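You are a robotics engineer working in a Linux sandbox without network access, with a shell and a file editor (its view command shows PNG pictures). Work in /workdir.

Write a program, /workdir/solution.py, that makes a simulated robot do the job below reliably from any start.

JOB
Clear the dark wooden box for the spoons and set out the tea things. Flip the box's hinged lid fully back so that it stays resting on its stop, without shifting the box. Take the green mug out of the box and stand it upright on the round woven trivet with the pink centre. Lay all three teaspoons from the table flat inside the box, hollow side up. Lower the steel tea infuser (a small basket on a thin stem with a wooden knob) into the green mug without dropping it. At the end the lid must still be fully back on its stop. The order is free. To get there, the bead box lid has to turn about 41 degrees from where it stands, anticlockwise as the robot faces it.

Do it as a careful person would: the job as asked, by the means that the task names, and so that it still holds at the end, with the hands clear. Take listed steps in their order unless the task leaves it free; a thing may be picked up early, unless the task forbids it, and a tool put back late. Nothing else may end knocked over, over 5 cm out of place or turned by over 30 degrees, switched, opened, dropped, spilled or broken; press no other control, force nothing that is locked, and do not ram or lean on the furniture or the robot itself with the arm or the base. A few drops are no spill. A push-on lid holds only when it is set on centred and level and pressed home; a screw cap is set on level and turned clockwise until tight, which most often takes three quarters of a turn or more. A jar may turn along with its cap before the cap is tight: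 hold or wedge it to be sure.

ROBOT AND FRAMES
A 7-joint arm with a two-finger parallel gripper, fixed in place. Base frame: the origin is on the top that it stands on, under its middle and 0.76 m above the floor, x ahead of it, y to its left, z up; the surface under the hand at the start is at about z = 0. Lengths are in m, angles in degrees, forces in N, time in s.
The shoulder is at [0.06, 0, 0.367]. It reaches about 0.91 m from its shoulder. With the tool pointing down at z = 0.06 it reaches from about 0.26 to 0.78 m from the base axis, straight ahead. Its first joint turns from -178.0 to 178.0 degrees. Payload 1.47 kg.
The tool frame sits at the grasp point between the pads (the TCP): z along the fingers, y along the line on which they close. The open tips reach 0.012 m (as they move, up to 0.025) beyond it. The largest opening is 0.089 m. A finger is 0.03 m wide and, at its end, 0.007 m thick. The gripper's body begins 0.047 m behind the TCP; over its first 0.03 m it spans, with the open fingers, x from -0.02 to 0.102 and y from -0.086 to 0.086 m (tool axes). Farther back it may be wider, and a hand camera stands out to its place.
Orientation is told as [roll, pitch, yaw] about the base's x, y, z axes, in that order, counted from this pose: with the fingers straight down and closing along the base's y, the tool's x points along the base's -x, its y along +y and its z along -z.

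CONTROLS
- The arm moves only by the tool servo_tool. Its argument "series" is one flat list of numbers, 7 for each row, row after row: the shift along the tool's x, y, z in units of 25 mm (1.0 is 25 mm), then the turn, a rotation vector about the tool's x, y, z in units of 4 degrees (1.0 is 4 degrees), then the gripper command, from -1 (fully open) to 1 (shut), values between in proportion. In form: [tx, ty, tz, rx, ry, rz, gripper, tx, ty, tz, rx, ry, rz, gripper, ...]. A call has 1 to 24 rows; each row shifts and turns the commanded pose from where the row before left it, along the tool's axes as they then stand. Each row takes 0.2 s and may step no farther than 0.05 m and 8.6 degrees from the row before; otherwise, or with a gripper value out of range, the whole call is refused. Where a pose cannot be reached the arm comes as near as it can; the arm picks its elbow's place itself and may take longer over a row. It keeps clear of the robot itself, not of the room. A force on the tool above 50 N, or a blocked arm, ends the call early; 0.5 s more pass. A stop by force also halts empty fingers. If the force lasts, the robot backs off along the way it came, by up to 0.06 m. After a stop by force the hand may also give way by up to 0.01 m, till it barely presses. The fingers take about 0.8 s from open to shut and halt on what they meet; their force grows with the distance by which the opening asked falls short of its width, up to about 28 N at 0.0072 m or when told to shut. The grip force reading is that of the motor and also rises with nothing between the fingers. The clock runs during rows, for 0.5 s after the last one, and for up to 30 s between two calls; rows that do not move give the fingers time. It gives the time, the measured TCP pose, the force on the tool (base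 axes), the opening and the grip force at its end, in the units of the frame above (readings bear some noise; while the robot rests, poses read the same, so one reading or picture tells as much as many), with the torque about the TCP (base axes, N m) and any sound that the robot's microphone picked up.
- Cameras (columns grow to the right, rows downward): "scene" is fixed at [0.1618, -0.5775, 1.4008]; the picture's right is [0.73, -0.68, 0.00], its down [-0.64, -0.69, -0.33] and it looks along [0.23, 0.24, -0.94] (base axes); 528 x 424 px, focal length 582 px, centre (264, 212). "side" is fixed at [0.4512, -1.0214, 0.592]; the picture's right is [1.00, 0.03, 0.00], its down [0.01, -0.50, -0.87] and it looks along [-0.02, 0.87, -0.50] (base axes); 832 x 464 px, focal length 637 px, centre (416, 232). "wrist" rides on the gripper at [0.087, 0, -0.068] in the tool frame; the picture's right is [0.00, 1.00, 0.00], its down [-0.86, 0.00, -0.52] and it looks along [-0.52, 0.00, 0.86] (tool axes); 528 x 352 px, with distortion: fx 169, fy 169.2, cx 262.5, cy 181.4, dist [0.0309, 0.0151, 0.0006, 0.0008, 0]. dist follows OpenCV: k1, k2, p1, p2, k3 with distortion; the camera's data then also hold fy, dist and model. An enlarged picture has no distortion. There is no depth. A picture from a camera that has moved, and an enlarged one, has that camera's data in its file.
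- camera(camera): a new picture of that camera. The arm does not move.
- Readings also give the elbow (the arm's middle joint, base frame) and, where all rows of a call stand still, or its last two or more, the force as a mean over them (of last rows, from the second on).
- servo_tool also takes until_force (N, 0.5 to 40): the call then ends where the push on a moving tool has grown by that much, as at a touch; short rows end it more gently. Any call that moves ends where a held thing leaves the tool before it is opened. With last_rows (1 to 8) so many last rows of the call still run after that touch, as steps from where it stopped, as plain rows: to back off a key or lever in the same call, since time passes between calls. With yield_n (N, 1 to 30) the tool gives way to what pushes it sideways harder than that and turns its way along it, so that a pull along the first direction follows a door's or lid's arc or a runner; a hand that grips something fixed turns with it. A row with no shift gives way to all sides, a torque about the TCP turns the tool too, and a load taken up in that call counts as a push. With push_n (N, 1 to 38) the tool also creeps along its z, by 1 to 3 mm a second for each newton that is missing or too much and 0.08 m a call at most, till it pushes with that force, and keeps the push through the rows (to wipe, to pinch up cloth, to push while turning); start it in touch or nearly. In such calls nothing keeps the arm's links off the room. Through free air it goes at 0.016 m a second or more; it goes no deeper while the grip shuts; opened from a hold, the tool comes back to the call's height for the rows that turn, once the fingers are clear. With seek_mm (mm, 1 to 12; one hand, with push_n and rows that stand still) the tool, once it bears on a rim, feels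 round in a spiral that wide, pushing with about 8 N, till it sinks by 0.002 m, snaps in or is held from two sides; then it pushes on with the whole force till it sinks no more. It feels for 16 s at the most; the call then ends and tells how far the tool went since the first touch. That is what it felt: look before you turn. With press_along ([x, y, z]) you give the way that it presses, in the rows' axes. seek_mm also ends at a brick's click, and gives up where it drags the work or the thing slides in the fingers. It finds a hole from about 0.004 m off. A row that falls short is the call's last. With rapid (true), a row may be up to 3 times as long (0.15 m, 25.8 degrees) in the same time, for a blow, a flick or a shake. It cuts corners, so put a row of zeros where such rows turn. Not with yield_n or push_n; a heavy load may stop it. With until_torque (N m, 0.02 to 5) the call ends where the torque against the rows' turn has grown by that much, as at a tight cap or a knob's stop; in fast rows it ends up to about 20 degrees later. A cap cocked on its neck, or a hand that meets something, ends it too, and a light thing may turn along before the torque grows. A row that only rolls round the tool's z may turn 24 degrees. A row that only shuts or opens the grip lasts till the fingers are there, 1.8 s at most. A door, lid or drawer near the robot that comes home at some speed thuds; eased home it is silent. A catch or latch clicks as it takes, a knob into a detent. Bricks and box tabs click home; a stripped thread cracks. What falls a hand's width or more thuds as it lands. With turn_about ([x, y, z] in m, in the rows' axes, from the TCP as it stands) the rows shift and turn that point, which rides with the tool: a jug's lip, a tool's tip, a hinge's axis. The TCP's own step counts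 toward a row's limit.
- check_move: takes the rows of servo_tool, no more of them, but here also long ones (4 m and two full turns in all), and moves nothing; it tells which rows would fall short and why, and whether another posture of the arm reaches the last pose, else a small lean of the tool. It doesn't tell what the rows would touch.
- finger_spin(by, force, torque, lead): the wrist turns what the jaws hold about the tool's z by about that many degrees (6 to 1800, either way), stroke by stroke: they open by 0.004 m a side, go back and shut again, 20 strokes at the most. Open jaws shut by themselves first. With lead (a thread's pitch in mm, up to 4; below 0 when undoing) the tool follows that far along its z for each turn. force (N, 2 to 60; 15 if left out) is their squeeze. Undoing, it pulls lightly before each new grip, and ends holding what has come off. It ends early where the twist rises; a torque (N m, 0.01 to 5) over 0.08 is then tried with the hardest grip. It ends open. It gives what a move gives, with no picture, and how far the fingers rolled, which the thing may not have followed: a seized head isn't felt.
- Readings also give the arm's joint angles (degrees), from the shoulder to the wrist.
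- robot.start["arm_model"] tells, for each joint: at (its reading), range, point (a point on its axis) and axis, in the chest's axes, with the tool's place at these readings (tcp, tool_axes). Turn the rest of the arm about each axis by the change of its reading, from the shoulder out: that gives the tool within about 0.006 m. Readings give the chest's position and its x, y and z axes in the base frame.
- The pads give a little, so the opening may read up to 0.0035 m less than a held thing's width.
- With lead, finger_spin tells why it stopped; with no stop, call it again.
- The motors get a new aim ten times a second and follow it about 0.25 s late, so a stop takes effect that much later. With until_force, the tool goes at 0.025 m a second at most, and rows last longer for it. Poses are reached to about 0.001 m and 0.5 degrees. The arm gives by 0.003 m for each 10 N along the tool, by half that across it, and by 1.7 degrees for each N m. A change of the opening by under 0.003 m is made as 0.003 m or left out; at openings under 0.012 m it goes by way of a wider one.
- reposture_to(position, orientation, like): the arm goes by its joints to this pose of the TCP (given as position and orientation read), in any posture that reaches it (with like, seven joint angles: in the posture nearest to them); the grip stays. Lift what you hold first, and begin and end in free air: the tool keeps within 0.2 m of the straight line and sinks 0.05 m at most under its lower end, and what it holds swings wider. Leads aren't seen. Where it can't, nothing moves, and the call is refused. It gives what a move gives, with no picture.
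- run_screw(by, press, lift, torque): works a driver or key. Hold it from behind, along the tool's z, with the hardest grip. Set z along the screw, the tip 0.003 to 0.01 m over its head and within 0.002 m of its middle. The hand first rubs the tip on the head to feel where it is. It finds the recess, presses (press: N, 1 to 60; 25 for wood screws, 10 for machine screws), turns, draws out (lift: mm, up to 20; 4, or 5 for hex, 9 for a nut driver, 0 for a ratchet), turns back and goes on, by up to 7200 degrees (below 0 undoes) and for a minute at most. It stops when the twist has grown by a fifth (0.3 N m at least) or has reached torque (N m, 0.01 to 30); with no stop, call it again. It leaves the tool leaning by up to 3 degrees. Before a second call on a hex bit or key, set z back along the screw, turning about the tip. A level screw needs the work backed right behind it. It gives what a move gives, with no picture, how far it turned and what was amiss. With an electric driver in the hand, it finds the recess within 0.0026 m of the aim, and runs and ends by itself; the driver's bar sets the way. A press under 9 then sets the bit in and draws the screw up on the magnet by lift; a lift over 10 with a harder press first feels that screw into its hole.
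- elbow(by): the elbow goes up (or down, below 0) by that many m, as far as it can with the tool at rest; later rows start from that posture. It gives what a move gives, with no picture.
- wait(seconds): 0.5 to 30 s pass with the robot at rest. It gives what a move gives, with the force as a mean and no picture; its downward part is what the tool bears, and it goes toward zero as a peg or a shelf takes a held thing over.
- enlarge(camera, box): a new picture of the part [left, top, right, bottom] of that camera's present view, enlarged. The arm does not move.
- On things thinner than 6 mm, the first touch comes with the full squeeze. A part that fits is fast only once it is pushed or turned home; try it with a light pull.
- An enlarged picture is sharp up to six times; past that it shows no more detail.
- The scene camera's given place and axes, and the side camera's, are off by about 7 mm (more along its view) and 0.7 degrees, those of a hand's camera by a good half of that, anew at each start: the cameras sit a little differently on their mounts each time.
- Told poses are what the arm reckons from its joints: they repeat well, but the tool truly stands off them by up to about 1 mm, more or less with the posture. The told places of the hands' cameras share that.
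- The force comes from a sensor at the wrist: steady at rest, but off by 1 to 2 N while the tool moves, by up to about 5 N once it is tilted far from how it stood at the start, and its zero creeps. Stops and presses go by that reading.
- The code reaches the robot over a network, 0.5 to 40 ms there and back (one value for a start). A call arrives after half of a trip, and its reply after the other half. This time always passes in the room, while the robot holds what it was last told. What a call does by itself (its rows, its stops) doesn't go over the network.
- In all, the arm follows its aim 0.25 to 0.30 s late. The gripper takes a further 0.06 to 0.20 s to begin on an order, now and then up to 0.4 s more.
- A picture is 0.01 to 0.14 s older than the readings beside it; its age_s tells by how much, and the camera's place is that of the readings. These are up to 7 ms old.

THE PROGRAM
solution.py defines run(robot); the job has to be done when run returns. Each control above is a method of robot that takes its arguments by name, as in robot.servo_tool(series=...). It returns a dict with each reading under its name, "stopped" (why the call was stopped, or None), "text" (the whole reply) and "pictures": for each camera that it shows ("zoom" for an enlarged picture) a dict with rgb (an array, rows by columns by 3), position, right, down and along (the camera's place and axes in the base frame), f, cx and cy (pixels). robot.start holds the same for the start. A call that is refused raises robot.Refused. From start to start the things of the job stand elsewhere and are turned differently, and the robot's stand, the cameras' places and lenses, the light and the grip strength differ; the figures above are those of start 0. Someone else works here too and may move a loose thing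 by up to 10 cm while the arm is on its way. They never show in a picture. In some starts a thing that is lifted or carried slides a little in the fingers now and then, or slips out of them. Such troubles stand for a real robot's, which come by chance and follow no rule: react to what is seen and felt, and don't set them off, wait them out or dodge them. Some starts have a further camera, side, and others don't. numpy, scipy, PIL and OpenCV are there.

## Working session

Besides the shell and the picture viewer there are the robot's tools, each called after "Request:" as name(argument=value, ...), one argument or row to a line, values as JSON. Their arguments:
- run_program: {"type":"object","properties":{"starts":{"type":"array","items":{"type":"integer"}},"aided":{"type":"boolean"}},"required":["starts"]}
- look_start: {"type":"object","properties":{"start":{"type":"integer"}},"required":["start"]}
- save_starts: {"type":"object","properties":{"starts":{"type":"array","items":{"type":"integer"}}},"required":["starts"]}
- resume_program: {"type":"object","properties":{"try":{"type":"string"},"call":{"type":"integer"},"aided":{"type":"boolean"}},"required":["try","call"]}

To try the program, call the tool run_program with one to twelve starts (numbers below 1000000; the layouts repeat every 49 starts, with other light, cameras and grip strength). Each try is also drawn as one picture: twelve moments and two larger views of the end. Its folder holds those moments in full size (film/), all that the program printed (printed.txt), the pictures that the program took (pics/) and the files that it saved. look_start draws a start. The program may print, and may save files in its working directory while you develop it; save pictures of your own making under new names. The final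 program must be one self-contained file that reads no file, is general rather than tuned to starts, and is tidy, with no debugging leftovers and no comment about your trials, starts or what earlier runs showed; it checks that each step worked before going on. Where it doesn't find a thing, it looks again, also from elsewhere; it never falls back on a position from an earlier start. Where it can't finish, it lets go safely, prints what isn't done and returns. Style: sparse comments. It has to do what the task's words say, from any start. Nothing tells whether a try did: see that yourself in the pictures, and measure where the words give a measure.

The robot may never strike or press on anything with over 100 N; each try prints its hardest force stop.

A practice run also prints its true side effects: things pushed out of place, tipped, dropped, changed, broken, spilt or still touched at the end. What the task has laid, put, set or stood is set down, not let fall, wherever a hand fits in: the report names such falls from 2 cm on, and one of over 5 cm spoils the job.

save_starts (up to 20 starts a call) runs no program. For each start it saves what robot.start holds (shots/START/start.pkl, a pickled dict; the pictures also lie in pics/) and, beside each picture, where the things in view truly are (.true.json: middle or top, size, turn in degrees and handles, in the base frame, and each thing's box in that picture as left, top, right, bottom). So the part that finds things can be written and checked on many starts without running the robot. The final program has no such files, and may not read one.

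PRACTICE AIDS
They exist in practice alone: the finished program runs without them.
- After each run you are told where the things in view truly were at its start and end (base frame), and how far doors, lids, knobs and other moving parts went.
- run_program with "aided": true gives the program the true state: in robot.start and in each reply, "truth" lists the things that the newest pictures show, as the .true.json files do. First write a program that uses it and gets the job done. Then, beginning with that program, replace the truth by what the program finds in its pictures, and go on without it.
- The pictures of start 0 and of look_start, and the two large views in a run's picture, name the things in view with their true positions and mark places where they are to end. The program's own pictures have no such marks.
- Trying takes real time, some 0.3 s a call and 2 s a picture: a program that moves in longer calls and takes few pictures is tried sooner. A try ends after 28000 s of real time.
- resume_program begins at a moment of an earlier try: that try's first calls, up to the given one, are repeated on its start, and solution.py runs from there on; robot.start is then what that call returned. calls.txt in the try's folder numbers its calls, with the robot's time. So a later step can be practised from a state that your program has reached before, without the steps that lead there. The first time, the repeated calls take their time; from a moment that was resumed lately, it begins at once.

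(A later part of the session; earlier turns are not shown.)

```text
truly, parts that move: bead box lid turns from 0 (shut) to 100 (open) degrees: 58.6 at the start, 58.6 to 58.6 on the way, 58.6 at the end; tea bag tag turns from -35 (shut) to 35 (open) degrees: 1.2 at the start, 1.2 to 1.2 on the way, 1.2 at the end; warmer power key slides from 0 (shut) to 2 (open) mm: -0 at the start, -0 to -0 on the way, -0 at the end; smallest embroidery hoop screw turns from 0 (shut) to 360 (open) degrees: 0 at the start, 0 to 0 on the way, 0 at the end; ten-centimetre embroidery hoop screw turns from 0 (shut) to 360 (open) degrees: 0 at the start, 0 to 0 on the way, 0 at the end; pattern book cover turns from 0 (shut) to 175 (open) degrees: -0 at the start, -0 to -0 on the way, -0 at the end; small spray bottle trigger turns from 0 (shut) to 20 (open) degrees: -0 at the start, -0 to -0 on the way, -0 at the end; count key slides from 0 (shut) to 3 (open) mm: -0 at the start, -0 to -0 on the way, -0 at the end
, -2.8] gap 0.0887 clk 15.1
path [0.605  0.1984 0.36  ] err [-0.5  0.5  0.7] 0.1 None F [0.4, -0.3, 0.3] q [29.2, 6.2, -9.5, 110.9, 1.4, 43.0, -0.8] gap 0.0887 clk 17.1
path [0.4701 0.4101 0.36  ] err [-0.9 -0.3  0.8] 0.2 None F [-0.1, -0.1, 0.0] q [41.3, 6.0, 4.0, 111.0, -0.9, 43.0, 0.8] gap 0.0887 clk 19.1
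path [ 0.3542 -0.2116  0.24  ] err [ 2.3 -1.1 -2.7] 0.48 None F [0.1, -0.7, 0.2] q [4.2, -15.9, -39.7, 145.6, -13.4, 47.9, -99.8] gap 0.0887 clk 24.1
path [ 0.3542 -0.2116  0.24  ] err [0.1 0.5 0. ] 0.28 None F [0.2, -0.1, -0.1] q [-26.3, -13.7, -9.1, 146.6, -3.3, 46.8, 112.8] gap 0.0887 clk 31.0
path [ 0.5168 -0.4732  0.28  ] err [-1.3 -0.6 -0.9] 0.42 None F [0.1, 0.1, 0.3] q [-38.5, 42.0, -12.6, 65.4, 8.7, 73.9, 84.7] gap 0.0887 clk 33.2
path [ 0.4814 -0.4661  0.28  ] err [0.5 0.5 0.3] 0.51 None F [0.2, -0.1, 0.4] q [-48.7, 22.2, 0.8, 100.6, 0.7, 41.8, -3.5] gap 0.0887 clk 36.4
path [ 0.5374 -0.2546  0.28  ] err [-0.6  0.6  0.9] 0.28 None F [0.5, -0.4, -0.2] q [-34.8, 16.0, 7.6, 104.5, -2.5, 59.8, 1.6] gap 0.0887 clk 38.2
path [ 0.555 -0.264  0.19 ] err [ 1.3 -0.7 -0.5] 0.55 None F [0.0, -0.3, 0.2] q [-36.3, 27.1, 9.1, 104.5, -5.0, 48.9, 3.5] gap 0.0887 clk 39.4
path [ 0.555 -0.264  0.31 ] err [-1.   0.7 -0.5] 0.22 None F [0.2, -0.8, -0.5] q [-36.0, 18.1, 9.2, 96.9, -3.2, 65.1, 2.0] gap 0.0887 clk 40.8
path [ 0.4876 -0.0623  0.27  ] err [-0.   0.1 -0.3] 0.22 None F [-0.2, 0.0, 0.2] q [-25.8, -3.3, 17.4, 130.5, 1.0, 52.6, -0.7] gap 0.0887 clk 42.6
path [ 0.2422 -0.1993  0.25  ] err [ 0.4  0.5 -0.1] 0.41 None F [0.3, 0.1, 0.2] q [-49.0, -36.0, 1.4, 162.0, 1.4, 53.8, 15.2] gap 0.0887 clk 45.0
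go [ 0.2422 -0.1993  0.11  ] err [-0.9 -0.6  0.2] 0.3 None F [0.2, -0.3, 0.4] q [-48.5, -5.7, 0.8, 169.3, 1.2, 16.4, 15.0] gap 0.0887 clk 46.4 [] 0.9
go [ 0.2422 -0.1993  0.25  ] err [-0.1  0.4  0.2] 0.42 None F [0.1, 0.0, 0.0] q [-49.7, -36.2, 2.1, 162.1, 1.7, 53.8, 14.8] gap 0.0887 clk 47.9 [] 0.8
path [ 0.292 -0.422  0.25 ] err [ 0.5  0.4 -1.9] 0.36 None F [0.0, -0.1, 0.1] q [-52.7, 7.9, -8.6, 121.2, 1.4, 51.4, -15.0] gap 0.0887 clk 50.4
path [ 0.392 -0.209  0.25 ] err [-0.7 -1.4 -0.4] 0.25 None F [0.3, -0.1, 0.4] q [-36.6, -8.6, 4.2, 140.0, 0.7, 48.6, 5.3] gap 0.0887 clk 53.2
go [ 0.392 -0.209  0.11 ] err [0.4 0.7 0.4] 0.14 None F [0.4, -0.2, 0.2] q [-39.5, 12.0, 6.9, 145.2, -4.0, 23.0, 9.0] gap 0.0887 clk 54.7 [] 0.9
go [ 0.392 -0.209  0.25 ] err [-1.2 -0.7  0.1] 0.1 None F [0.5, 0.2, 0.1] q [-39.2, -8.9, 6.8, 140.1, 1.2, 48.7, 4.9] gap 0.0887 clk 56.1 [] 0.9

start 21: the program ran to its end; ended at 56 s after 48 calls; force stops 0; side effects: none; picture: runs/007_start21/film.png
truly, at the start (base frame, m): bead box lid middle [0.65, 0.105, 0.124], turned to 58.6 degrees (shut 0.0, open 100.0); mug middle [0.648, 0.075, 0.054], turned 0.0 degrees; round weaving middle [0.387, 0.336, 0.021], turned 0.0 degrees; teaspoon middle [0.333, 0.07, 0.007], turned 26.0 degrees; teaspoon middle [0.294, -0.07, 0.007], turned 118.0 degrees; teaspoon middle [0.599, 0.173, 0.007], turned -176.0 degrees; filled tea infuser middle [0.807, 0.317, 0.07], turned -139.0 degrees; bead box middle [0.65, 0.07, 0.028], turned 0.0 degrees
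truly, at the end (base frame, m): bead box lid middle [0.65, 0.105, 0.124], turned to 58.6 degrees (shut 0.0, open 100.0); mug middle [0.648, 0.075, 0.054], turned 0.0 degrees; round weaving middle [0.387, 0.336, 0.021], turned 0.0 degrees; teaspoon middle [0.333, 0.07, 0.007], turned 26.0 degrees; teaspoon middle [0.294, -0.07, 0.007], turned 118.0 degrees; teaspoon middle [0.599, 0.173, 0.007], turned -176.0 degrees; filled tea infuser middle [0.807, 0.317, 0.07], turned -139.0 degrees; bead box middle [0.65, 0.07, 0.028], turned 0.0 degrees; count key middle [0.76, 0.189, 0.02], slid to -0.0 (shut 0.0, open 0.003); row counter middle [0.76, 0.205, 0.01], turned 0.0 degrees; smallest embroidery hoop middle [0.598, 0.344, 0.014], turned 100.0 degrees; smallest embroidery hoop outer ring middle [0.602, 0.345, 0.014], turned 100.0 degrees; ten-centimetre embroidery hoop middle [0.495, 0.312, 0.005], turned 159.0 degrees; ten-centimetre embroidery hoop outer ring middle [0.496, 0.316, 0.005], turned 159.0 degrees; plain bamboo ring middle [0.596, 0.346, 0.005], turned 0.0 degrees; smallest embroidery hoop screw middle [0.645, 0.359, 0.014], turned to 0.0 degrees (shut 0.0, open 360.0)
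truly, parts that move: bead box lid turns from 0 (shut) to 100 (open) degrees: 58.6 at the start, 58.6 to 58.6 on the way, 58.6 at the end; tea bag tag turns from -35 (shut) to 35 (open) degrees: 1.2 at the start, 1.2 to 1.2 on the way, 1.2 at the end; count key slides from 0 (shut) to 3 (open) mm: -0 at the start, -0 to -0 on the way, -0 at the end; red clear key slides from 0 (shut) to 3 (open) mm: -0 at the start, -0 to -0 on the way, -0 at the end; smallest embroidery hoop screw turns from 0 (shut) to 360 (open) degrees: 0 at the start, 0 to 0 on the way, 0 at the end; ten-centimetre embroidery hoop screw turns from 0 (shut) to 360 (open) degrees: 0 at the start, 0 to 0 on the way, 0 at the end
0.8, 3.7, 43.1, -2.4] gap 0.0888 clk 15.1
path [0.605  0.1984 0.36  ] err [ 0.9 -1.4  1.1] 0.14 None F [0.5, -0.3, 0.2] q [28.3, 6.3, -8.8, 110.5, 1.6, 43.4, -1.1] gap 0.0888 clk 17.0
path [0.4701 0.4101 0.36  ] err [-0.7  0.3  1.5] 0.26 None F [0.3, -0.3, 0.0] q [40.5, 6.0, 4.7, 111.0, -0.5, 42.9, 0.2] gap 0.0888 clk 19.7
path [0.35 0.1  0.24] err [-0.1 -0.1 -1.3] 0.24 None F [0.2, -0.6, -0.2] q [27.3, -25.6, -8.6, 156.8, -4.7, 48.5, -106.4] gap 0.0888 clk 22.6
path [0.35 0.1  0.24] err [-0.5  0.7 -0.8] 0.39 None F [0.2, 0.0, 0.1] q [-11.5, -28.9, 31.2, 155.9, 18.7, 51.2, 95.5] gap 0.0888 clk 30.1
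path [0.65 0.03 0.28] err [ 0.4  1.1 -0.2] 0.28 None F [0.8, -0.2, 0.0] q [-18.4, 28.0, 26.7, 90.3, -13.2, 64.9, 101.1] gap 0.0888 clk 32.4
path [0.62 0.01 0.28] err [-0.1  0.4  1.1] 0.24 None F [0.4, -0.3, -0.2] q [-39.1, 13.6, 42.1, 116.8, -15.3, 38.8, 11.6] gap 0.0888 clk 35.4
path [0.7344 0.2862 0.2446] err [ 1.1 -1.4 -0.8] 0.39 None F [0.7, -0.5, 0.3] q [-1.2, 41.2, 26.0, 93.0, -51.3, 13.7, 36.9] gap 0.0888 clk 37.7
path [0.772  0.3021 0.1764] err [ 0.5 -0.   3.5] 0.28 None F [0.9, 0.1, 0.4] q [4.1, 55.0, 22.1, 79.3, -52.2, 12.7, 35.4] gap 0.0888 clk 38.7
path [0.7486 0.2922 0.2873] err [-1.2  1.  -3.2] 0.27 None F [0.4, 0.1, 0.3] q [-3.4, 41.0, 31.8, 88.5, -47.3, 20.3, 31.0] gap 0.0888 clk 40.0
path [0.3452 0.293  0.27  ] err [ 0.2  0.9 -0.2] 0.34 None F [1.0, 0.0, 0.1] q [-19.7, -16.6, 63.0, 134.4, 18.3, 54.5, -14.0] gap 0.0888 clk 42.9
path [0.333 0.07  0.25 ] err [ 0.6 -0.3  1. ] 0.46 None F [0.3, -0.3, 0.1] q [-20.5, -38.8, 34.5, 158.6, 25.3, 57.7, -32.4] gap 0.0888 clk 44.9
go [0.333 0.07  0.11 ] err [-0.7 -0.5 -0.1] 0.64 None F [0.8, -0.5, -0.1] q [-34.1, -5.5, 52.3, 166.5, 14.6, 17.9, -21.8] gap 0.0888 clk 46.3 [] 0.8
go [0.333 0.07  0.25 ] err [-1.2  0.2 -0.1] 0.32 None F [0.6, -0.1, -0.2] q [-21.5, -39.4, 35.9, 158.7, 26.0, 58.1, -32.8] gap 0.0888 clk 47.8 [] 1.0
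path [ 0.3187 -0.0774  0.25  ] err [ 0.4  0.1 -0.6] 0.14 None F [-0.2, 0.0, -0.2] q [-54.1, -43.7, 37.5, 160.4, 29.1, 60.1, 21.3] gap 0.0888 clk 50.5
go [ 0.3187 -0.0774  0.11  ] err [ 0.1 -0.5 -0.1] 0.2 None F [0.7, -0.6, -0.3] q [-66.1, -8.7, 56.3, 168.4, 23.8, 17.9, 28.9] gap 0.0888 clk 52.0 [] 1.0
go [ 0.3187 -0.0774  0.25  ] err [0.3 0.1 0.3] 0.37 None F [0.0, -0.6, 0.0] q [-54.3, -44.3, 37.8, 160.5, 29.4, 60.3, 21.1] gap 0.0888 clk 53.3 [] 0.9
path [0.599 0.173 0.25 ] err [-0.4 -0.2 -0.1] 0.25 None F [0.1, 0.1, 0.6] q [-27.5, 34.8, 55.6, 98.9, -31.6, 63.6, 34.1] gap 0.0888 clk 56.4

start 24: the program ran to its end; ended at 64 s after 48 calls; force stops 0; side effects: none; picture: runs/007_start24/film.png
truly, at the start (base frame, m): bead box lid middle [0.498, -0.35, 0.124], turned to 58.6 degrees (shut 0.0, open 100.0); mug middle [0.476, -0.37, 0.054], turned -45.0 degrees; round weaving middle [0.476, -0.001, 0.021], turned -45.0 degrees; teaspoon middle [0.337, -0.479, 0.007], turned 124.0 degrees; teaspoon middle [0.082, -0.222, 0.007], turned 110.0 degrees; teaspoon middle [0.255, -0.066, 0.007], turned 177.0 degrees; filled tea infuser middle [0.8, -0.128, 0.07], turned -77.0 degrees
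truly, at the end (base frame, m): bead box lid middle [0.498, -0.35, 0.124], turned to 58.6 degrees (shut 0.0, open 100.0); mug middle [0.476, -0.37, 0.054], turned -45.0 degrees; round weaving middle [0.476, -0.001, 0.021], turned -45.0 degrees; teaspoon middle [0.337, -0.479, 0.007], turned 124.0 degrees; teaspoon middle [0.082, -0.222, 0.007], turned 110.0 degrees; teaspoon middle [0.255, -0.066, 0.007], turned 177.0 degrees; filled tea infuser middle [0.8, -0.128, 0.07], turned -77.0 degrees; tapestry needle middle [0.303, 0.001, 0.001], turned -135.0 degrees; thick speckled yarn middle [0.328, 0.039, 0.007]; slate yarn middle [0.34, 0.044, 0.003]; short speckled yarn middle [0.358, 0.044, 0.005]; charcoal yarn middle [0.343, 0.048, 0.004]; long speckled yarn middle [0.351, 0.052, 0.006]; blue-grey yarn middle [0.333, 0.072, 0.005]; tea bag tag middle [0.438, 0.153, 0.063], turned to 1.2 degrees (shut -35.0, open 35.0); ten-centimetre embroidery hoop middle [0.535, -0.094, 0.005], turned 114.0 degrees
truly, parts that move: bead box lid turns from 0 (shut) to 100 (open) degrees: 58.6 at the start, 58.6 to 58.6 on the way, 58.6 at the end; tea bag tag turns from -35 (shut) to 35 (open) degrees: 1.2 at the start, 1.2 to 1.2 on the way, 1.2 at the end; ten-centimetre embroidery hoop screw turns from 0 (shut) to 360 (open) degrees: 0 at the start, 0 to 0 on the way, 0 at the end; count key slides from 0 (shut) to 3 (open) mm: -0 at the start, -0 to -0 on the way, -0 at the end; red clear key slides from 0 (shut) to 3 (open) mm: -0 at the start, -0 to -0 on the way, -0 at the end; smallest embroidery hoop screw turns from 0 (shut) to 360 (open) degrees: 0 at the start, 0 to 0 on the way, 0 at the end; pattern book cover turns from 0 (shut) to 175 (open) degrees: -0 at the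 start, -0 to -0 on the way, -0 at the end; small spray bottle trigger turns from 0 (shut) to 20 (open) degrees: -0 at the start, -0 to -0 on the way, -0 at the end
4 0.36  ] err [-0.4 -0.8 -0.6] 0.14 None F [0.2, 0.7, -0.4] q [29.4, 6.1, -9.8, 111.2, 1.5, 42.6, -1.0] gap 0.0887 clk 18.6
path [0.4701 0.4101 0.36  ] err [ 0.4 -0.1  0. ] 0.36 None F [-0.2, 0.3, 0.1] q [41.4, 6.2, 3.7, 111.0, -0.8, 42.7, 0.3] gap 0.0887 clk 21.4
path [ 0.2832 -0.1416  0.24  ] err [-0.9  1.4 -1. ] 0.51 None F [-0.3, -0.1, -0.3] q [0.8, -42.4, -34.6, 162.7, -26.5, 57.5, -88.7] gap 0.0887 clk 26.4
path [ 0.2832 -0.1416  0.24  ] err [ 0.4 -0.2 -1.2] 0.55 None F [0.5, 0.0, -0.3] q [-43.9, -36.3, 12.5, 163.5, 8.7, 52.7, 103.5] gap 0.0887 clk 33.1
path [ 0.4458 -0.4032  0.28  ] err [0.3 1.4 1.8] 0.37 None F [0.1, -0.3, -0.6] q [-51.3, 18.7, 5.9, 100.6, -2.2, 60.5, 90.5] gap 0.0887 clk 36.3
path [ 0.4104 -0.3961  0.28  ] err [-0.1 -0.2  0.5] 0.36 None F [0.7, 0.0, -0.2] q [-59.9, 4.8, 11.1, 124.4, 0.7, 35.8, -4.5] gap 0.0887 clk 39.5
path [ 0.7424 -0.118   0.2636] err [-0.5 -0.1 -0.9] 0.39 None F [0.1, -0.2, 0.0] q [-27.2, 33.5, 21.0, 92.2, -19.6, 34.0, 12.3] gap 0.0887 clk 42.7
path [ 0.7763 -0.1239  0.185 ] err [-0.2  0.9 -1.1] 0.56 None F [0.1, 0.6, -0.2] q [-24.8, 47.0, 19.2, 83.6, -24.7, 29.1, 14.2] gap 0.0887 clk 44.0
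path [ 0.7605 -0.1212  0.3016] err [-0.4  0.5  0.1] 0.18 None F [0.3, 0.5, 0.0] q [-27.4, 34.6, 23.0, 84.4, -19.1, 40.4, 11.0] gap 0.0887 clk 45.4
path [ 0.416  -0.0009  0.27  ] err [1.1 2.  0.5] 0.22 None F [0.6, 0.1, -0.1] q [-31.8, -20.4, 30.8, 144.4, 12.6, 54.1, -9.7] gap 0.0887 clk 48.1
path [ 0.337 -0.479  0.25 ] err [-0.7 -0.2  0.1] 0.24 None F [0.0, 0.0, -0.1] q [-64.1, 20.1, 4.5, 104.0, -1.6, 55.9, -2.9] gap 0.0887 clk 51.9
path [ 0.0866 -0.2687  0.25  ] err [0.1 1.  0.8] 0.25 None F [0.4, 0.0, -0.3] q [-84.8, -35.9, 0.6, 161.7, 0.2, 54.4, -14.5] gap 0.0887 clk 54.8
go [ 0.0866 -0.2687  0.11  ] err [-0.6 -1.5  0.2] 0.1 None F [0.3, -0.1, -0.2] q [-83.6, -5.4, -0.9, 169.0, -0.7, 16.6, -14.0] gap 0.0887 clk 57.0 [] 1.1
go [ 0.0866 -0.2687  0.25  ] err [ 0.1  0.8 -0.6] 0.1 None F [0.2, -0.1, -0.7] q [-84.4, -35.9, 0.2, 162.0, 0.0, 53.8, -14.4] gap 0.0887 clk 58.4 [] 1.0
path [ 0.3157 -0.0866  0.25  ] err [ 0.2 -0.8 -0.5] 0.22 None F [0.1, -0.4, -0.3] q [-40.5, -37.8, 22.1, 161.1, 16.1, 55.9, -28.8] gap 0.0887 clk 61.0
go [ 0.3157 -0.0866  0.11  ] err [0.7 0.3 0.6] 0.22 None F [0.4, 0.3, -0.4] q [-45.1, -6.3, 29.5, 168.8, 10.4, 17.3, -22.5] gap 0.0887 clk 62.5 [] 0.8
go [ 0.3157 -0.0866  0.25  ] err [-1.   0.2 -0.9] 0.41 None F [0.4, -0.1, -0.5] q [-40.6, -38.5, 22.4, 161.6, 16.6, 55.9, -29.1] gap 0.0887 clk 63.9 [] 1.2

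start 35: the program ran to its end; ended at 59 s after 51 calls; force stops 0; side effects: none; picture: runs/007_start35/film.png
truly, at the start (base frame, m): bead box lid middle [0.7, 0.105, 0.124], turned to 58.6 degrees (shut 0.0, open 100.0); mug middle [0.698, 0.075, 0.054], turned 0.0 degrees; round weaving middle [0.437, 0.336, 0.021], turned 0.0 degrees; teaspoon middle [0.368, 0.051, 0.007], turned -172.0 degrees; bead box top [0.7, 0.07, 0.006], turned 0.0 degrees; teaspoon middle [0.193, 0.098, 0.007], turned -59.0 degrees; teaspoon middle [0.448, 0.206, 0.007], turned 179.0 degrees; filled tea infuser middle [0.774, 0.44, 0.07], turned 120.0 degrees; thick speckled yarn middle [0.304, 0.26, 0.007]; slate yarn middle [0.309, 0.271, 0.003]; short speckled yarn middle [0.323, 0.284, 0.005]; charcoal yarn middle [0.309, 0.277, 0.004]; long speckled yarn middle [0.311, 0.286, 0.006]; blue-grey yarn middle [0.284, 0.286, 0.005]; ten-centimetre embroidery hoop middle [0.545, 0.312, 0.005], turned 159.0 degrees; ten-centimetre embroidery hoop outer ring middle [0.546, 0.316, 0.005], turned 159.0 degrees
truly, at the end (base frame, m): bead box lid middle [0.7, 0.105, 0.124], turned to 58.6 degrees (shut 0.0, open 100.0); mug middle [0.698, 0.075, 0.054], turned 0.0 degrees; round weaving middle [0.437, 0.336, 0.021], turned 0.0 degrees; teaspoon middle [0.368, 0.051, 0.007], turned -172.0 degrees; bead box top [0.7, 0.07, 0.006], turned 0.0 degrees; teaspoon middle [0.193, 0.098, 0.007], turned -59.0 degrees; teaspoon middle [0.448, 0.206, 0.007], turned 179.0 degrees; filled tea infuser middle [0.774, 0.44, 0.07], turned 120.0 degrees; ten-centimetre embroidery hoop middle [0.545, 0.312, 0.005], turned 159.0 degrees; ten-centimetre embroidery hoop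 outer ring middle [0.546, 0.316, 0.005], turned 159.0 degrees; short speckled yarn middle [0.323, 0.284, 0.005]; thick speckled yarn middle [0.304, 0.26, 0.007]; slate yarn middle [0.309, 0.271, 0.003]; long speckled yarn middle [0.311, 0.286, 0.006]; charcoal yarn middle [0.309, 0.277, 0.004]; blue-grey yarn middle [0.284, 0.286, 0.005]
truly, parts that move: bead box lid turns from 0 (shut) to 100 (open) degrees: 58.6 at the start, 58.6 to 58.6 on the way, 58.6 at the end; tea bag tag turns from -35 (shut) to 35 (open) degrees: 1.2 at the start, 1.2 to 1.2 on the way, 1.2 at the end; count key slides from 0 (shut) to 3 (open) mm: -0 at the start, -0 to -0 on the way, -0 at the end; smallest embroidery hoop screw turns from 0 (shut) to 360 (open) degrees: 0 at the start, 0 to 0 on the way, 0 at the end; ten-centimetre embroidery hoop screw turns from 0 (shut) to 360 (open) degrees: 0 at the start, 0 to 0 on the way, 0 at the end; red clear key slides from 0 (shut) to 3 (open) mm: -0 at the start, -0 to -0 on the way, -0 at the end
0] q [40.5, 6.1, 4.6, 110.8, -0.5, 43.1, 0.3] gap 0.0888 clk 18.9
path [0.4  0.1  0.24] err [ 0.4  0.2 -1.5] 0.65 None F [0.2, -0.2, -0.1] q [24.0, -15.0, -7.6, 148.2, -2.7, 46.4, -108.5] gap 0.0888 clk 21.6
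path [0.4  0.1  0.24] err [ 0.1 -0.2  1.3] 0.54 None F [0.0, 0.1, 0.1] q [-3.9, -15.9, 20.1, 147.6, 7.5, 47.9, 104.5] gap 0.0888 clk 28.4
path [0.7  0.03 0.28] err [ 0.   0.6 -1.4] 0.58 None F [-0.1, -0.1, -0.2] q [-6.2, 37.7, 13.2, 72.7, -8.2, 71.0, 97.0] gap 0.0888 clk 30.7
path [0.67 0.01 0.28] err [ 0.3 -0.2  0.6] 0.64 None F [0.7, 0.2, -0.7] q [-23.3, 21.0, 27.0, 105.1, -15.1, 41.3, 10.9] gap 0.0888 clk 33.9
path [0.7018 0.3955 0.2366] err [ 0.5 -0.6  1.6] 0.26 None F [1.6, 0.7, -0.1] q [18.2, 43.0, 11.6, 90.7, -46.9, 3.2, 38.0] gap 0.0888 clk 36.6
path [0.7379 0.4177 0.1724] err [-0.6  0.7 -0.9] 0.35 None F [1.0, 0.6, -0.5] q [20.5, 58.4, 10.8, 75.1, -45.4, 3.4, 34.9] gap 0.0888 clk 37.7
path [0.7138 0.4029 0.2807] err [-0.5  0.1  0.2] 0.26 None F [1.3, 0.6, -0.6] q [14.9, 41.6, 18.0, 87.4, -42.1, 9.5, 31.3] gap 0.0888 clk 39.0
path [0.3922 0.2961 0.27  ] err [ 0.4 -1.  -0.2] 0.32 None F [-0.1, -0.2, 0.1] q [-9.1, -1.6, 50.5, 128.1, 1.5, 52.6, -1.2] gap 0.0888 clk 41.4
path [0.368 0.051 0.25 ] err [ 0.2 -0.6  0.6] 0.41 None F [0.2, 0.0, 0.1] q [-19.5, -28.5, 28.7, 154.1, 16.7, 52.7, -12.5] gap 0.0888 clk 43.4
go [0.368 0.051 0.11 ] err [0.1 0.8 0.4] 0.32 None F [0.2, -0.1, 0.1] q [-26.6, 1.3, 35.6, 160.8, -2.5, 18.6, 3.0] gap 0.0888 clk 44.7 [] 1.0
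go [0.368 0.051 0.25 ] err [-0.1 -0.6  0.1] 0.3 None F [-0.2, 0.0, 0.5] q [-21.7, -29.1, 30.9, 154.0, 18.0, 53.0, -13.6] gap 0.0888 clk 46.1 [] 1.0
path [0.2774 0.1602 0.25  ] err [0.1 0.3 0. ] 0.0 None F [0.5, -0.2, -0.1] q [16.0, -37.9, 20.8, 161.3, 15.3, 55.6, -97.1] gap 0.0888 clk 49.7
go [0.2774 0.1602 0.11  ] err [0.3 0.2 0.5] 0.22 None F [0.3, 0.1, 0.1] q [11.6, -6.3, 27.7, 169.0, 10.4, 17.0, -91.7] gap 0.0888 clk 51.0 [] 1.2
go [0.2774 0.1602 0.25  ] err [-1.  -0.3  0. ] 0.42 None F [0.2, 0.1, -0.1] q [15.8, -38.5, 21.1, 161.7, 15.7, 55.6, -97.2] gap 0.0888 clk 52.4 [] 1.1
path [0.448 0.206 0.25 ] err [ 0.2 -0.6 -1.5] 0.37 None F [0.1, 0.0, 0.1] q [-16.1, 0.4, 44.0, 130.3, -0.5, 49.8, 29.4] gap 0.0888 clk 56.2
go [0.448 0.206 0.11 ] err [-0.7  0.6 -0.5] 0.14 None F [0.2, -0.6, 0.3] q [-9.7, 23.1, 35.7, 134.0, -27.2, 30.0, 48.7] gap 0.0888 clk 57.5 [] 1.1
go [0.448 0.206 0.25 ] err [0.3 0.  1.1] 0.2 None F [0.1, -0.1, 0.1] q [-19.2, 0.1, 47.1, 130.1, -0.1, 50.0, 29.1] gap 0.0888 clk 58.9 [] 1.0

start 40: the program ran to its end; ended at 55 s after 48 calls; force stops 0; side effects: none; picture: runs/007_start40/film.png
truly, at the start (base frame, m): bead box lid middle [0.65, 0.105, 0.124], turned to 58.6 degrees (shut 0.0, open 100.0); mug middle [0.648, 0.075, 0.054], turned 0.0 degrees; round weaving middle [0.387, 0.336, 0.021], turned 0.0 degrees; teaspoon middle [0.24, 0.053, 0.007], turned 46.0 degrees; bead box top [0.65, 0.07, 0.006], turned 0.0 degrees; teaspoon middle [0.457, -0.11, 0.007], turned 165.0 degrees; teaspoon middle [0.33, 0.028, 0.007], turned 88.0 degrees; filled tea infuser middle [0.651, 0.178, 0.07], turned 17.0 degrees
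truly, at the end (base frame, m): bead box lid middle [0.65, 0.105, 0.124], turned to 58.6 degrees (shut 0.0, open 100.0); mug middle [0.648, 0.075, 0.054], turned 0.0 degrees; round weaving middle [0.387, 0.336, 0.021], turned 0.0 degrees; teaspoon middle [0.24, 0.053, 0.007], turned 46.0 degrees; bead box top [0.65, 0.07, 0.006], turned 0.0 degrees; teaspoon middle [0.457, -0.11, 0.007], turned 165.0 degrees; teaspoon middle [0.33, 0.028, 0.007], turned 88.0 degrees; filled tea infuser middle [0.651, 0.178, 0.07], turned 17.0 degrees; thick speckled yarn middle [0.254, 0.26, 0.007]; slate yarn middle [0.259, 0.271, 0.003]; charcoal yarn middle [0.259, 0.277, 0.004]; short speckled yarn middle [0.273, 0.284, 0.005]; long speckled yarn middle [0.261, 0.286, 0.006]; blue-grey yarn middle [0.234, 0.286, 0.005]; bead box middle [0.65, 0.07, 0.028], turned 0.0 degrees; ten-centimetre embroidery hoop middle [0.495, 0.312, 0.005], turned 159.0 degrees
truly, parts that move: bead box lid turns from 0 (shut) to 100 (open) degrees: 58.6 at the start, 58.6 to 58.6 on the way, 58.6 at the end; tea bag tag turns from -35 (shut) to 35 (open) degrees: 1.2 at the start, 1.2 to 1.2 on the way, 1.2 at the end; count key slides from 0 (shut) to 3 (open) mm: -0 at the start, -0 to -0 on the way, -0 at the end; red clear key slides from 0 (shut) to 3 (open) mm: -0 at the start, -0 to -0 on the way, -0 at the end; smallest embroidery hoop screw turns from 0 (shut) to 360 (open) degrees: 0 at the start, 0 to 0 on the way, 0 at the end; ten-centimetre embroidery hoop screw turns from 0 (shut) to 360 (open) degrees: 0 at the start, 0 to 0 on the way, 0 at the end
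7.6, 6.4, -23.4, 111.0, 3.5, 43.0, -2.5] gap 0.0888 clk 15.2
path [0.605  0.1984 0.36  ] err [-0.2  0.6  1. ] 0.26 None F [0.7, 0.6, 0.3] q [29.4, 6.1, -9.7, 110.9, 1.3, 42.9, -0.7] gap 0.0888 clk 17.2
path [0.4701 0.4101 0.36  ] err [-1.4 -1.4  0.6] 0.27 None F [0.8, 0.7, -0.3] q [41.3, 5.8, 3.8, 111.3, -0.4, 42.8, 0.0] gap 0.0888 clk 19.2
path [0.35 0.1  0.24] err [ 0.2  0.1 -0.6] 0.35 None F [0.1, 0.4, -0.1] q [28.0, -25.7, -9.3, 156.7, -5.2, 48.6, -106.2] gap 0.0888 clk 21.9
path [0.35 0.1  0.24] err [ 0.4  0.4 -0.5] 0.58 None F [0.1, 0.0, 0.0] q [-11.2, -28.4, 30.6, 155.6, 18.2, 51.2, 95.9] gap 0.0888 clk 28.6
path [0.65 0.03 0.28] err [1.1 1.  1.7] 0.28 None F [0.3, 0.2, 0.2] q [-17.5, 27.8, 25.7, 90.0, -13.2, 65.2, 101.0] gap 0.0888 clk 31.0
path [0.62 0.01 0.28] err [-0.4 -0.2  0.1] 0.43 None F [0.5, 0.1, -0.4] q [-38.4, 13.2, 41.1, 117.4, -14.2, 38.0, 11.1] gap 0.0888 clk 34.0
path [0.6318 0.1722 0.28  ] err [-0.7 -0.3 -1.1] 0.36 None F [0.2, 0.1, 0.0] q [-16.0, 33.2, 42.7, 88.7, -24.0, 67.3, 14.5] gap 0.0888 clk 36.3
path [0.651 0.178 0.19 ] err [-0.1 -0.6  0.2] 0.43 None F [-0.1, 0.3, -0.3] q [-12.4, 43.9, 39.1, 86.8, -30.0, 60.6, 17.1] gap 0.0888 clk 37.6
path [0.651 0.178 0.31 ] err [-0.5  0.4 -0.9] 0.11 None F [0.0, 0.0, 0.0] q [-11.9, 36.3, 41.4, 78.1, -23.9, 74.5, 13.4] gap 0.0888 clk 39.6
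path [0.3452 0.293  0.27  ] err [0.3 0.8 0.3] 0.43 None F [0.1, 0.3, -0.1] q [-16.7, -15.2, 60.3, 134.5, 16.3, 54.1, -12.4] gap 0.0888 clk 42.3
path [0.319  0.0763 0.25  ] err [ 1.1  0.5 -0.3] 0.57 None F [0.1, 0.1, 0.1] q [-12.8, -39.7, 29.5, 160.5, 21.9, 57.5, -48.0] gap 0.0888 clk 44.4
go [0.319  0.0763 0.11  ] err [ 0.2 -0.3  0.8] 0.24 None F [0.1, 0.2, 0.1] q [-20.3, -7.2, 41.2, 168.7, 15.5, 17.7, -40.5] gap 0.0888 clk 45.7 [] 0.9
go [0.319  0.0763 0.25  ] err [-0.8 -0.7  0. ] 0.5 None F [0.0, 0.2, 0.3] q [-12.8, -40.7, 29.6, 161.1, 22.2, 57.6, -48.2] gap 0.0888 clk 47.1 [] 0.8
path [ 0.457 -0.11   0.25 ] err [ 0.  -0.7 -0.6] 0.1 None F [0.2, -0.1, 0.1] q [-47.1, -5.6, 31.2, 135.9, 3.9, 49.1, -3.6] gap 0.0888 clk 49.2
path [0.33  0.028 0.25 ] err [ 0.1  0.9 -0.6] 0.22 None F [-0.1, 0.1, 0.1] q [-15.1, -37.5, 21.7, 161.1, 15.7, 55.4, -94.5] gap 0.0888 clk 52.6
go [0.33  0.028 0.11 ] err [-0.8 -0.1 -0.1] 0.22 None F [0.0, -0.1, -0.1] q [-19.6, -6.0, 28.4, 168.8, 9.8, 16.9, -88.5] gap 0.0888 clk 53.9 [] 0.9
go [0.33  0.028 0.25 ] err [ 0.9  0.2 -0.2] 0.4 None F [0.2, -0.2, 0.2] q [-15.0, -37.6, 21.5, 161.1, 15.7, 55.3, -94.5] gap 0.0888 clk 55.3 [] 0.8

start 43: the program ran to its end; ended at 55 s after 45 calls; force stops 0; side effects: none; picture: runs/007_start43/film.png
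truly, at the start (base frame, m): bead box lid middle [0.65, 0.105, 0.124], turned to 58.6 degrees (shut 0.0, open 100.0); mug middle [0.648, 0.075, 0.054], turned 0.0 degrees; round weaving middle [0.387, 0.336, 0.021], turned 0.0 degrees; teaspoon middle [0.646, -0.115, 0.007], turned 163.0 degrees; bead box top [0.65, 0.07, 0.006], turned 0.0 degrees; teaspoon middle [0.458, -0.058, 0.007], turned -113.0 degrees; teaspoon middle [0.252, 0.111, 0.007], turned -4.0 degrees; filled tea infuser middle [0.517, 0.187, 0.07], turned -81.0 degrees
truly, at the end (base frame, m): bead box lid middle [0.65, 0.105, 0.124], turned to 58.6 degrees (shut 0.0, open 100.0); mug middle [0.648, 0.075, 0.054], turned 0.0 degrees; round weaving middle [0.387, 0.336, 0.021], turned 0.0 degrees; teaspoon middle [0.646, -0.115, 0.007], turned 163.0 degrees; bead box top [0.65, 0.07, 0.006], turned 0.0 degrees; teaspoon middle [0.458, -0.058, 0.007], turned -113.0 degrees; teaspoon middle [0.252, 0.111, 0.007], turned -4.0 degrees; filled tea infuser middle [0.517, 0.187, 0.07], turned -81.0 degrees; tapestry needle middle [0.263, 0.215, 0.001], turned -90.0 degrees; thick speckled yarn middle [0.254, 0.26, 0.007]; slate yarn middle [0.259, 0.271, 0.003]; charcoal yarn middle [0.259, 0.277, 0.004]; short speckled yarn middle [0.273, 0.284, 0.005]; long speckled yarn middle [0.261, 0.286, 0.006]; blue-grey yarn middle [0.234, 0.286, 0.005]; tea bag tag middle [0.252, 0.418, 0.063], turned to 1.2 degrees (shut -35.0, open 35.0)
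truly, parts that move: bead box lid turns from 0 (shut) to 100 (open) degrees: 58.6 at the start, 58.6 to 58.6 on the way, 58.6 at the end; tea bag tag turns from -35 (shut) to 35 (open) degrees: 1.2 at the start, 1.2 to 1.2 on the way, 1.2 at the end; count key slides from 0 (shut) to 3 (open) mm: -0 at the start, -0 to -0 on the way, -0 at the end; red clear key slides from 0 (shut) to 3 (open) mm: -0 at the start, -0 to -0 on the way, -0 at the end; smallest embroidery hoop screw turns from 0 (shut) to 360 (open) degrees: 0 at the start, 0 to 0 on the way, 0 at the end; ten-centimetre embroidery hoop screw turns from 0 (shut) to 360 (open) degrees: 0 at the start, 0 to 0 on the way, 0 at the end
] q [-8.9, 9.8, -48.5, 110.2, 10.7, 43.9, -7.0] gap 0.0888 clk 11.1
path [ 0.5623 -0.29    0.36  ] err [-1.1  0.4 -0.9] 0.42 None F [0.2, -0.2, -0.3] q [4.6, 7.2, -35.9, 111.5, 6.1, 42.4, -4.3] gap 0.0888 clk 13.1
path [ 0.6378 -0.0506  0.36  ] err [0.  0.3 0.1] 0.3 None F [0.2, -0.1, -0.3] q [16.5, 6.8, -22.4, 110.6, 3.7, 43.4, -2.6] gap 0.0888 clk 15.1
path [0.605  0.1984 0.36  ] err [-0.  -0.5  1.1] 0.27 None F [0.2, 0.0, -0.2] q [28.5, 6.1, -8.8, 110.9, 1.2, 42.9, -0.6] gap 0.0888 clk 17.0
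path [0.4701 0.4101 0.36  ] err [-0.5  1.   1. ] 0.14 None F [0.0, 0.1, -0.1] q [40.5, 6.2, 4.7, 110.6, -0.6, 43.3, 0.4] gap 0.0888 clk 19.0
path [0.35 0.1  0.24] err [ 1.3 -0.6 -1.7] 0.5 None F [-0.1, -0.1, 0.2] q [27.2, -25.4, -8.8, 156.8, -4.5, 48.2, -106.8] gap 0.0888 clk 21.8
path [0.35 0.1  0.24] err [ 0.8 -0.2  0.9] 0.43 None F [-0.1, 0.1, 0.1] q [-12.2, -28.9, 31.5, 155.5, 18.6, 51.6, 95.3] gap 0.0888 clk 28.5
path [0.65 0.03 0.28] err [-0.7  1.4  0.9] 0.14 None F [0.1, 0.3, 0.2] q [-18.7, 27.8, 27.1, 90.4, -13.4, 65.1, 101.4] gap 0.0888 clk 30.9
path [0.62 0.01 0.28] err [ 0.8 -0.4 -0.2] 0.49 None F [0.2, 0.0, -0.1] q [-39.8, 13.7, 42.8, 117.2, -15.6, 38.1, 11.6] gap 0.0888 clk 34.0
path [0.4985 0.1794 0.28  ] err [-1.1  0.9  0.7] 0.21 None F [0.1, 0.2, -0.1] q [-33.8, 6.2, 57.5, 120.9, -6.3, 55.8, 5.0] gap 0.0888 clk 35.8
path [0.517 0.187 0.19 ] err [ 0.6  0.  -0.2] 0.45 None F [0.1, 0.1, 0.1] q [-23.8, 23.1, 48.2, 120.5, -23.4, 46.5, 16.5] gap 0.0888 clk 37.2
path [0.517 0.187 0.31 ] err [-1.  -0.4 -0.7] 0.11 None F [0.1, 0.1, -0.3] q [-32.5, 9.6, 57.6, 113.4, -9.1, 61.7, 6.7] gap 0.0888 clk 38.5
path [0.3452 0.293  0.27  ] err [ 0.4 -0.5 -0.4] 0.1 None F [0.2, 0.2, 0.1] q [-18.9, -16.2, 62.2, 134.5, 17.5, 54.4, -13.8] gap 0.0888 clk 40.3
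path [ 0.646 -0.115  0.25 ] err [0.5 1.4 1.4] 0.14 None F [0.0, 0.1, 0.0] q [-38.7, 33.2, 35.5, 90.5, -21.0, 63.2, 19.0] gap 0.0888 clk 44.9
path [ 0.458 -0.058  0.25 ] err [-0.9 -1.  -1.2] 0.3 None F [-0.1, 0.0, -0.1] q [-64.8, -12.3, 55.3, 138.2, 13.5, 49.4, -86.0] gap 0.0888 clk 48.5
path [0.2937 0.1351 0.25  ] err [ 1.3 -0.2  0.8] 0.1 None F [0.0, 0.0, 0.0] q [-15.5, -47.9, 44.3, 159.3, 35.3, 64.1, 4.5] gap 0.0888 clk 52.3
go [0.2937 0.1351 0.11  ] err [-0.3  1.   0. ] 0.32 None F [0.4, 0.1, 0.1] q [-26.7, -10.3, 65.3, 167.8, 29.4, 19.2, 14.1] gap 0.0888 clk 53.9 [] 1.3
go [0.2937 0.1351 0.25  ] err [-0.7 -1.  -0.1] 0.41 None F [0.0, 0.2, 0.0] q [-10.9, -46.1, 40.7, 160.3, 31.9, 61.9, 7.7] gap 0.0888 clk 55.3 [] 0.9

start 47: the program ran to its end; ended at 53 s after 45 calls; force stops 0; side effects: none; picture: runs/007_start47/film.png
truly, at the start (base frame, m): bead box lid middle [0.7, 0.105, 0.124], turned to 58.6 degrees (shut 0.0, open 100.0); mug middle [0.698, 0.075, 0.054], turned 0.0 degrees; round weaving middle [0.437, 0.336, 0.021], turned 0.0 degrees; teaspoon middle [0.506, 0.064, 0.007], turned 28.0 degrees; teaspoon middle [0.263, -0.024, 0.007], turned -147.0 degrees; teaspoon middle [0.491, 0.166, 0.007], turned -179.0 degrees; filled tea infuser middle [0.643, 0.197, 0.07], turned -1.0 degrees
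truly, at the end (base frame, m): bead box lid middle [0.7, 0.105, 0.124], turned to 58.6 degrees (shut 0.0, open 100.0); mug middle [0.698, 0.075, 0.054], turned 0.0 degrees; round weaving middle [0.437, 0.336, 0.021], turned 0.0 degrees; teaspoon middle [0.506, 0.064, 0.007], turned 28.0 degrees; teaspoon middle [0.263, -0.024, 0.007], turned -147.0 degrees; teaspoon middle [0.491, 0.166, 0.007], turned -179.0 degrees; filled tea infuser middle [0.643, 0.197, 0.07], turned -1.0 degrees; ten-centimetre embroidery hoop middle [0.545, 0.312, 0.005], turned 159.0 degrees; ten-centimetre embroidery hoop outer ring middle [0.546, 0.316, 0.005], turned 159.0 degrees; tapestry needle middle [0.313, 0.215, 0.001], turned -90.0 degrees; short speckled yarn middle [0.323, 0.284, 0.005]; thick speckled yarn middle [0.304, 0.26, 0.007]; slate yarn middle [0.309, 0.271, 0.003]; ten-centimetre embroidery hoop screw middle [0.559, 0.367, 0.005], turned to 0.0 degrees (shut 0.0, open 360.0); bead box middle [0.7, 0.07, 0.028], turned 0.0 degrees; charcoal yarn middle [0.309, 0.277, 0.004]
truly, parts that move: bead box lid turns from 0 (shut) to 100 (open) degrees: 58.6 at the start, 58.6 to 58.6 on the way, 58.6 at the end; tea bag tag turns from -35 (shut) to 35 (open) degrees: 1.2 at the start, 1.2 to 1.2 on the way, 1.2 at the end; smallest embroidery hoop screw turns from 0 (shut) to 360 (open) degrees: 0 at the start, 0 to 0 on the way, 0 at the end; ten-centimetre embroidery hoop screw turns from 0 (shut) to 360 (open) degrees: 0 at the start, 0 to 0 on the way, 0 at the end; count key slides from 0 (shut) to 3 (open) mm: -0 at the start, -0 to -0 on the way, -0 at the end; red clear key slides from 0 (shut) to 3 (open) mm: -0 at the start, -0 to -0 on the way, -0 at the end
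9.3, -48.7, 110.6, 10.3, 43.6, -7.2] gap 0.0888 clk 12.5
path [ 0.5623 -0.29    0.36  ] err [-0.5 -0.5 -0.1] 0.46 None F [-0.2, 0.1, -0.1] q [4.6, 7.5, -36.0, 111.0, 6.3, 42.9, -4.0] gap 0.0888 clk 14.5
path [ 0.6378 -0.0506  0.36  ] err [-0.3  1.   1.7] 0.34 None F [-0.5, -0.2, -0.3] q [16.6, 6.4, -22.4, 111.0, 3.9, 42.9, -2.7] gap 0.0888 clk 16.5
path [0.605  0.1984 0.36  ] err [-0.3 -0.9  0.5] 0.41 None F [0.0, -0.1, -0.1] q [28.5, 6.3, -8.9, 110.5, 1.5, 43.5, -0.9] gap 0.0888 clk 18.4
path [0.4701 0.4101 0.36  ] err [-1.7  0.2  0.8] 0.57 None F [0.4, -0.1, -0.1] q [40.7, 5.9, 4.6, 111.2, -0.8, 42.8, 0.2] gap 0.0888 clk 20.4
path [0.4  0.1  0.24] err [-1.5  0.1 -1.5] 0.5 None F [-0.2, 0.0, -0.3] q [24.0, -15.2, -7.8, 148.3, -2.3, 46.8, -108.0] gap 0.0888 clk 23.2
path [0.4  0.1  0.24] err [0.1 0.6 1.3] 0.25 None F [-0.1, 0.1, -0.4] q [-4.3, -16.2, 20.8, 147.8, 7.5, 47.4, 104.1] gap 0.0888 clk 29.9
path [0.7  0.03 0.28] err [ 0.  -0.6 -1.4] 0.51 None F [-0.2, 0.3, 0.1] q [-6.5, 37.6, 13.7, 72.9, -9.0, 70.9, 97.5] gap 0.0888 clk 32.3
path [0.67 0.01 0.28] err [ 0.3 -0.6  0.6] 0.22 None F [0.1, -0.3, -0.3] q [-24.2, 21.4, 28.0, 104.6, -14.8, 42.0, 10.6] gap 0.0888 clk 35.4
path [0.6241 0.1906 0.28  ] err [-0.2  0.1 -0.5] 0.1 None F [0.2, -0.4, -0.6] q [-8.6, 30.7, 34.8, 88.9, -18.4, 66.3, 11.3] gap 0.0888 clk 37.0
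path [0.643 0.197 0.19 ] err [0.7 0.  0.9] 0.16 None F [0.0, 0.3, -0.4] q [-4.8, 40.3, 30.5, 88.5, -23.0, 57.4, 13.6] gap 0.0888 clk 38.9
path [0.643 0.197 0.31 ] err [ 0.1  0.4 -1.3] 0.16 None F [0.1, 0.2, 0.1] q [-5.7, 33.8, 34.2, 79.1, -19.3, 72.8, 11.1] gap 0.0888 clk 40.9
path [0.3922 0.2961 0.27  ] err [-0.5 -0.5  2.1] 0.37 None F [0.1, -0.3, -0.2] q [-6.7, -1.7, 48.0, 127.8, 2.0, 53.2, -1.7] gap 0.0888 clk 43.8
path [0.506 0.064 0.25 ] err [ 0.2 -0.4  1.2] 0.37 None F [0.0, 0.1, 0.0] q [-21.5, 2.4, 29.8, 127.7, -1.5, 50.6, -19.0] gap 0.0888 clk 45.8
path [ 0.3281 -0.0317  0.25  ] err [-0.5  1.3 -1.3] 0.41 None F [0.1, -0.1, -0.3] q [-24.9, -37.9, 19.0, 162.0, 14.1, 54.9, -50.6] gap 0.0888 clk 47.5
go [ 0.3281 -0.0317  0.11  ] err [-0.  -0.9  1.3] 0.37 None F [-0.4, 0.0, -0.5] q [-28.9, -6.5, 24.8, 169.2, 9.1, 16.9, -45.9] gap 0.0888 clk 48.9 [] 0.8
go [ 0.3281 -0.0317  0.25  ] err [-1.   0.9 -0.4] 0.37 None F [0.1, 0.1, -0.5] q [-25.1, -38.2, 19.1, 162.0, 14.1, 55.2, -50.8] gap 0.0888 clk 50.2 [] 0.7
path [0.491 0.166 0.25 ] err [-0.3 -1.4 -0.3] 0.1 None F [-0.1, 0.2, -0.2] q [-24.8, 5.5, 46.4, 125.8, -5.0, 50.4, 23.6] gap 0.0888 clk 53.2

start 48: the program ran to its end; ended at 55 s after 45 calls; force stops 0; side effects: none; picture: runs/007_start48/film.png
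truly, at the start (base frame, m): bead box lid middle [0.7, 0.105, 0.124], turned to 58.6 degrees (shut 0.0, open 100.0); mug middle [0.698, 0.075, 0.054], turned 0.0 degrees; round weaving middle [0.437, 0.336, 0.021], turned 0.0 degrees; teaspoon middle [0.474, -0.075, 0.007], turned -179.0 degrees; teaspoon middle [0.248, -0.048, 0.007], turned 34.0 degrees; teaspoon middle [0.624, 0.198, 0.007], turned 178.0 degrees; filled tea infuser middle [0.747, 0.451, 0.07], turned 6.0 degrees; thick speckled yarn middle [0.304, 0.26, 0.007]; slate yarn middle [0.309, 0.271, 0.003]; short speckled yarn middle [0.323, 0.284, 0.005]; charcoal yarn middle [0.309, 0.277, 0.004]; long speckled yarn middle [0.311, 0.286, 0.006]; blue-grey yarn middle [0.284, 0.286, 0.005]; tea bag tag middle [0.302, 0.418, 0.063], turned to 1.2 degrees (shut -35.0, open 35.0)
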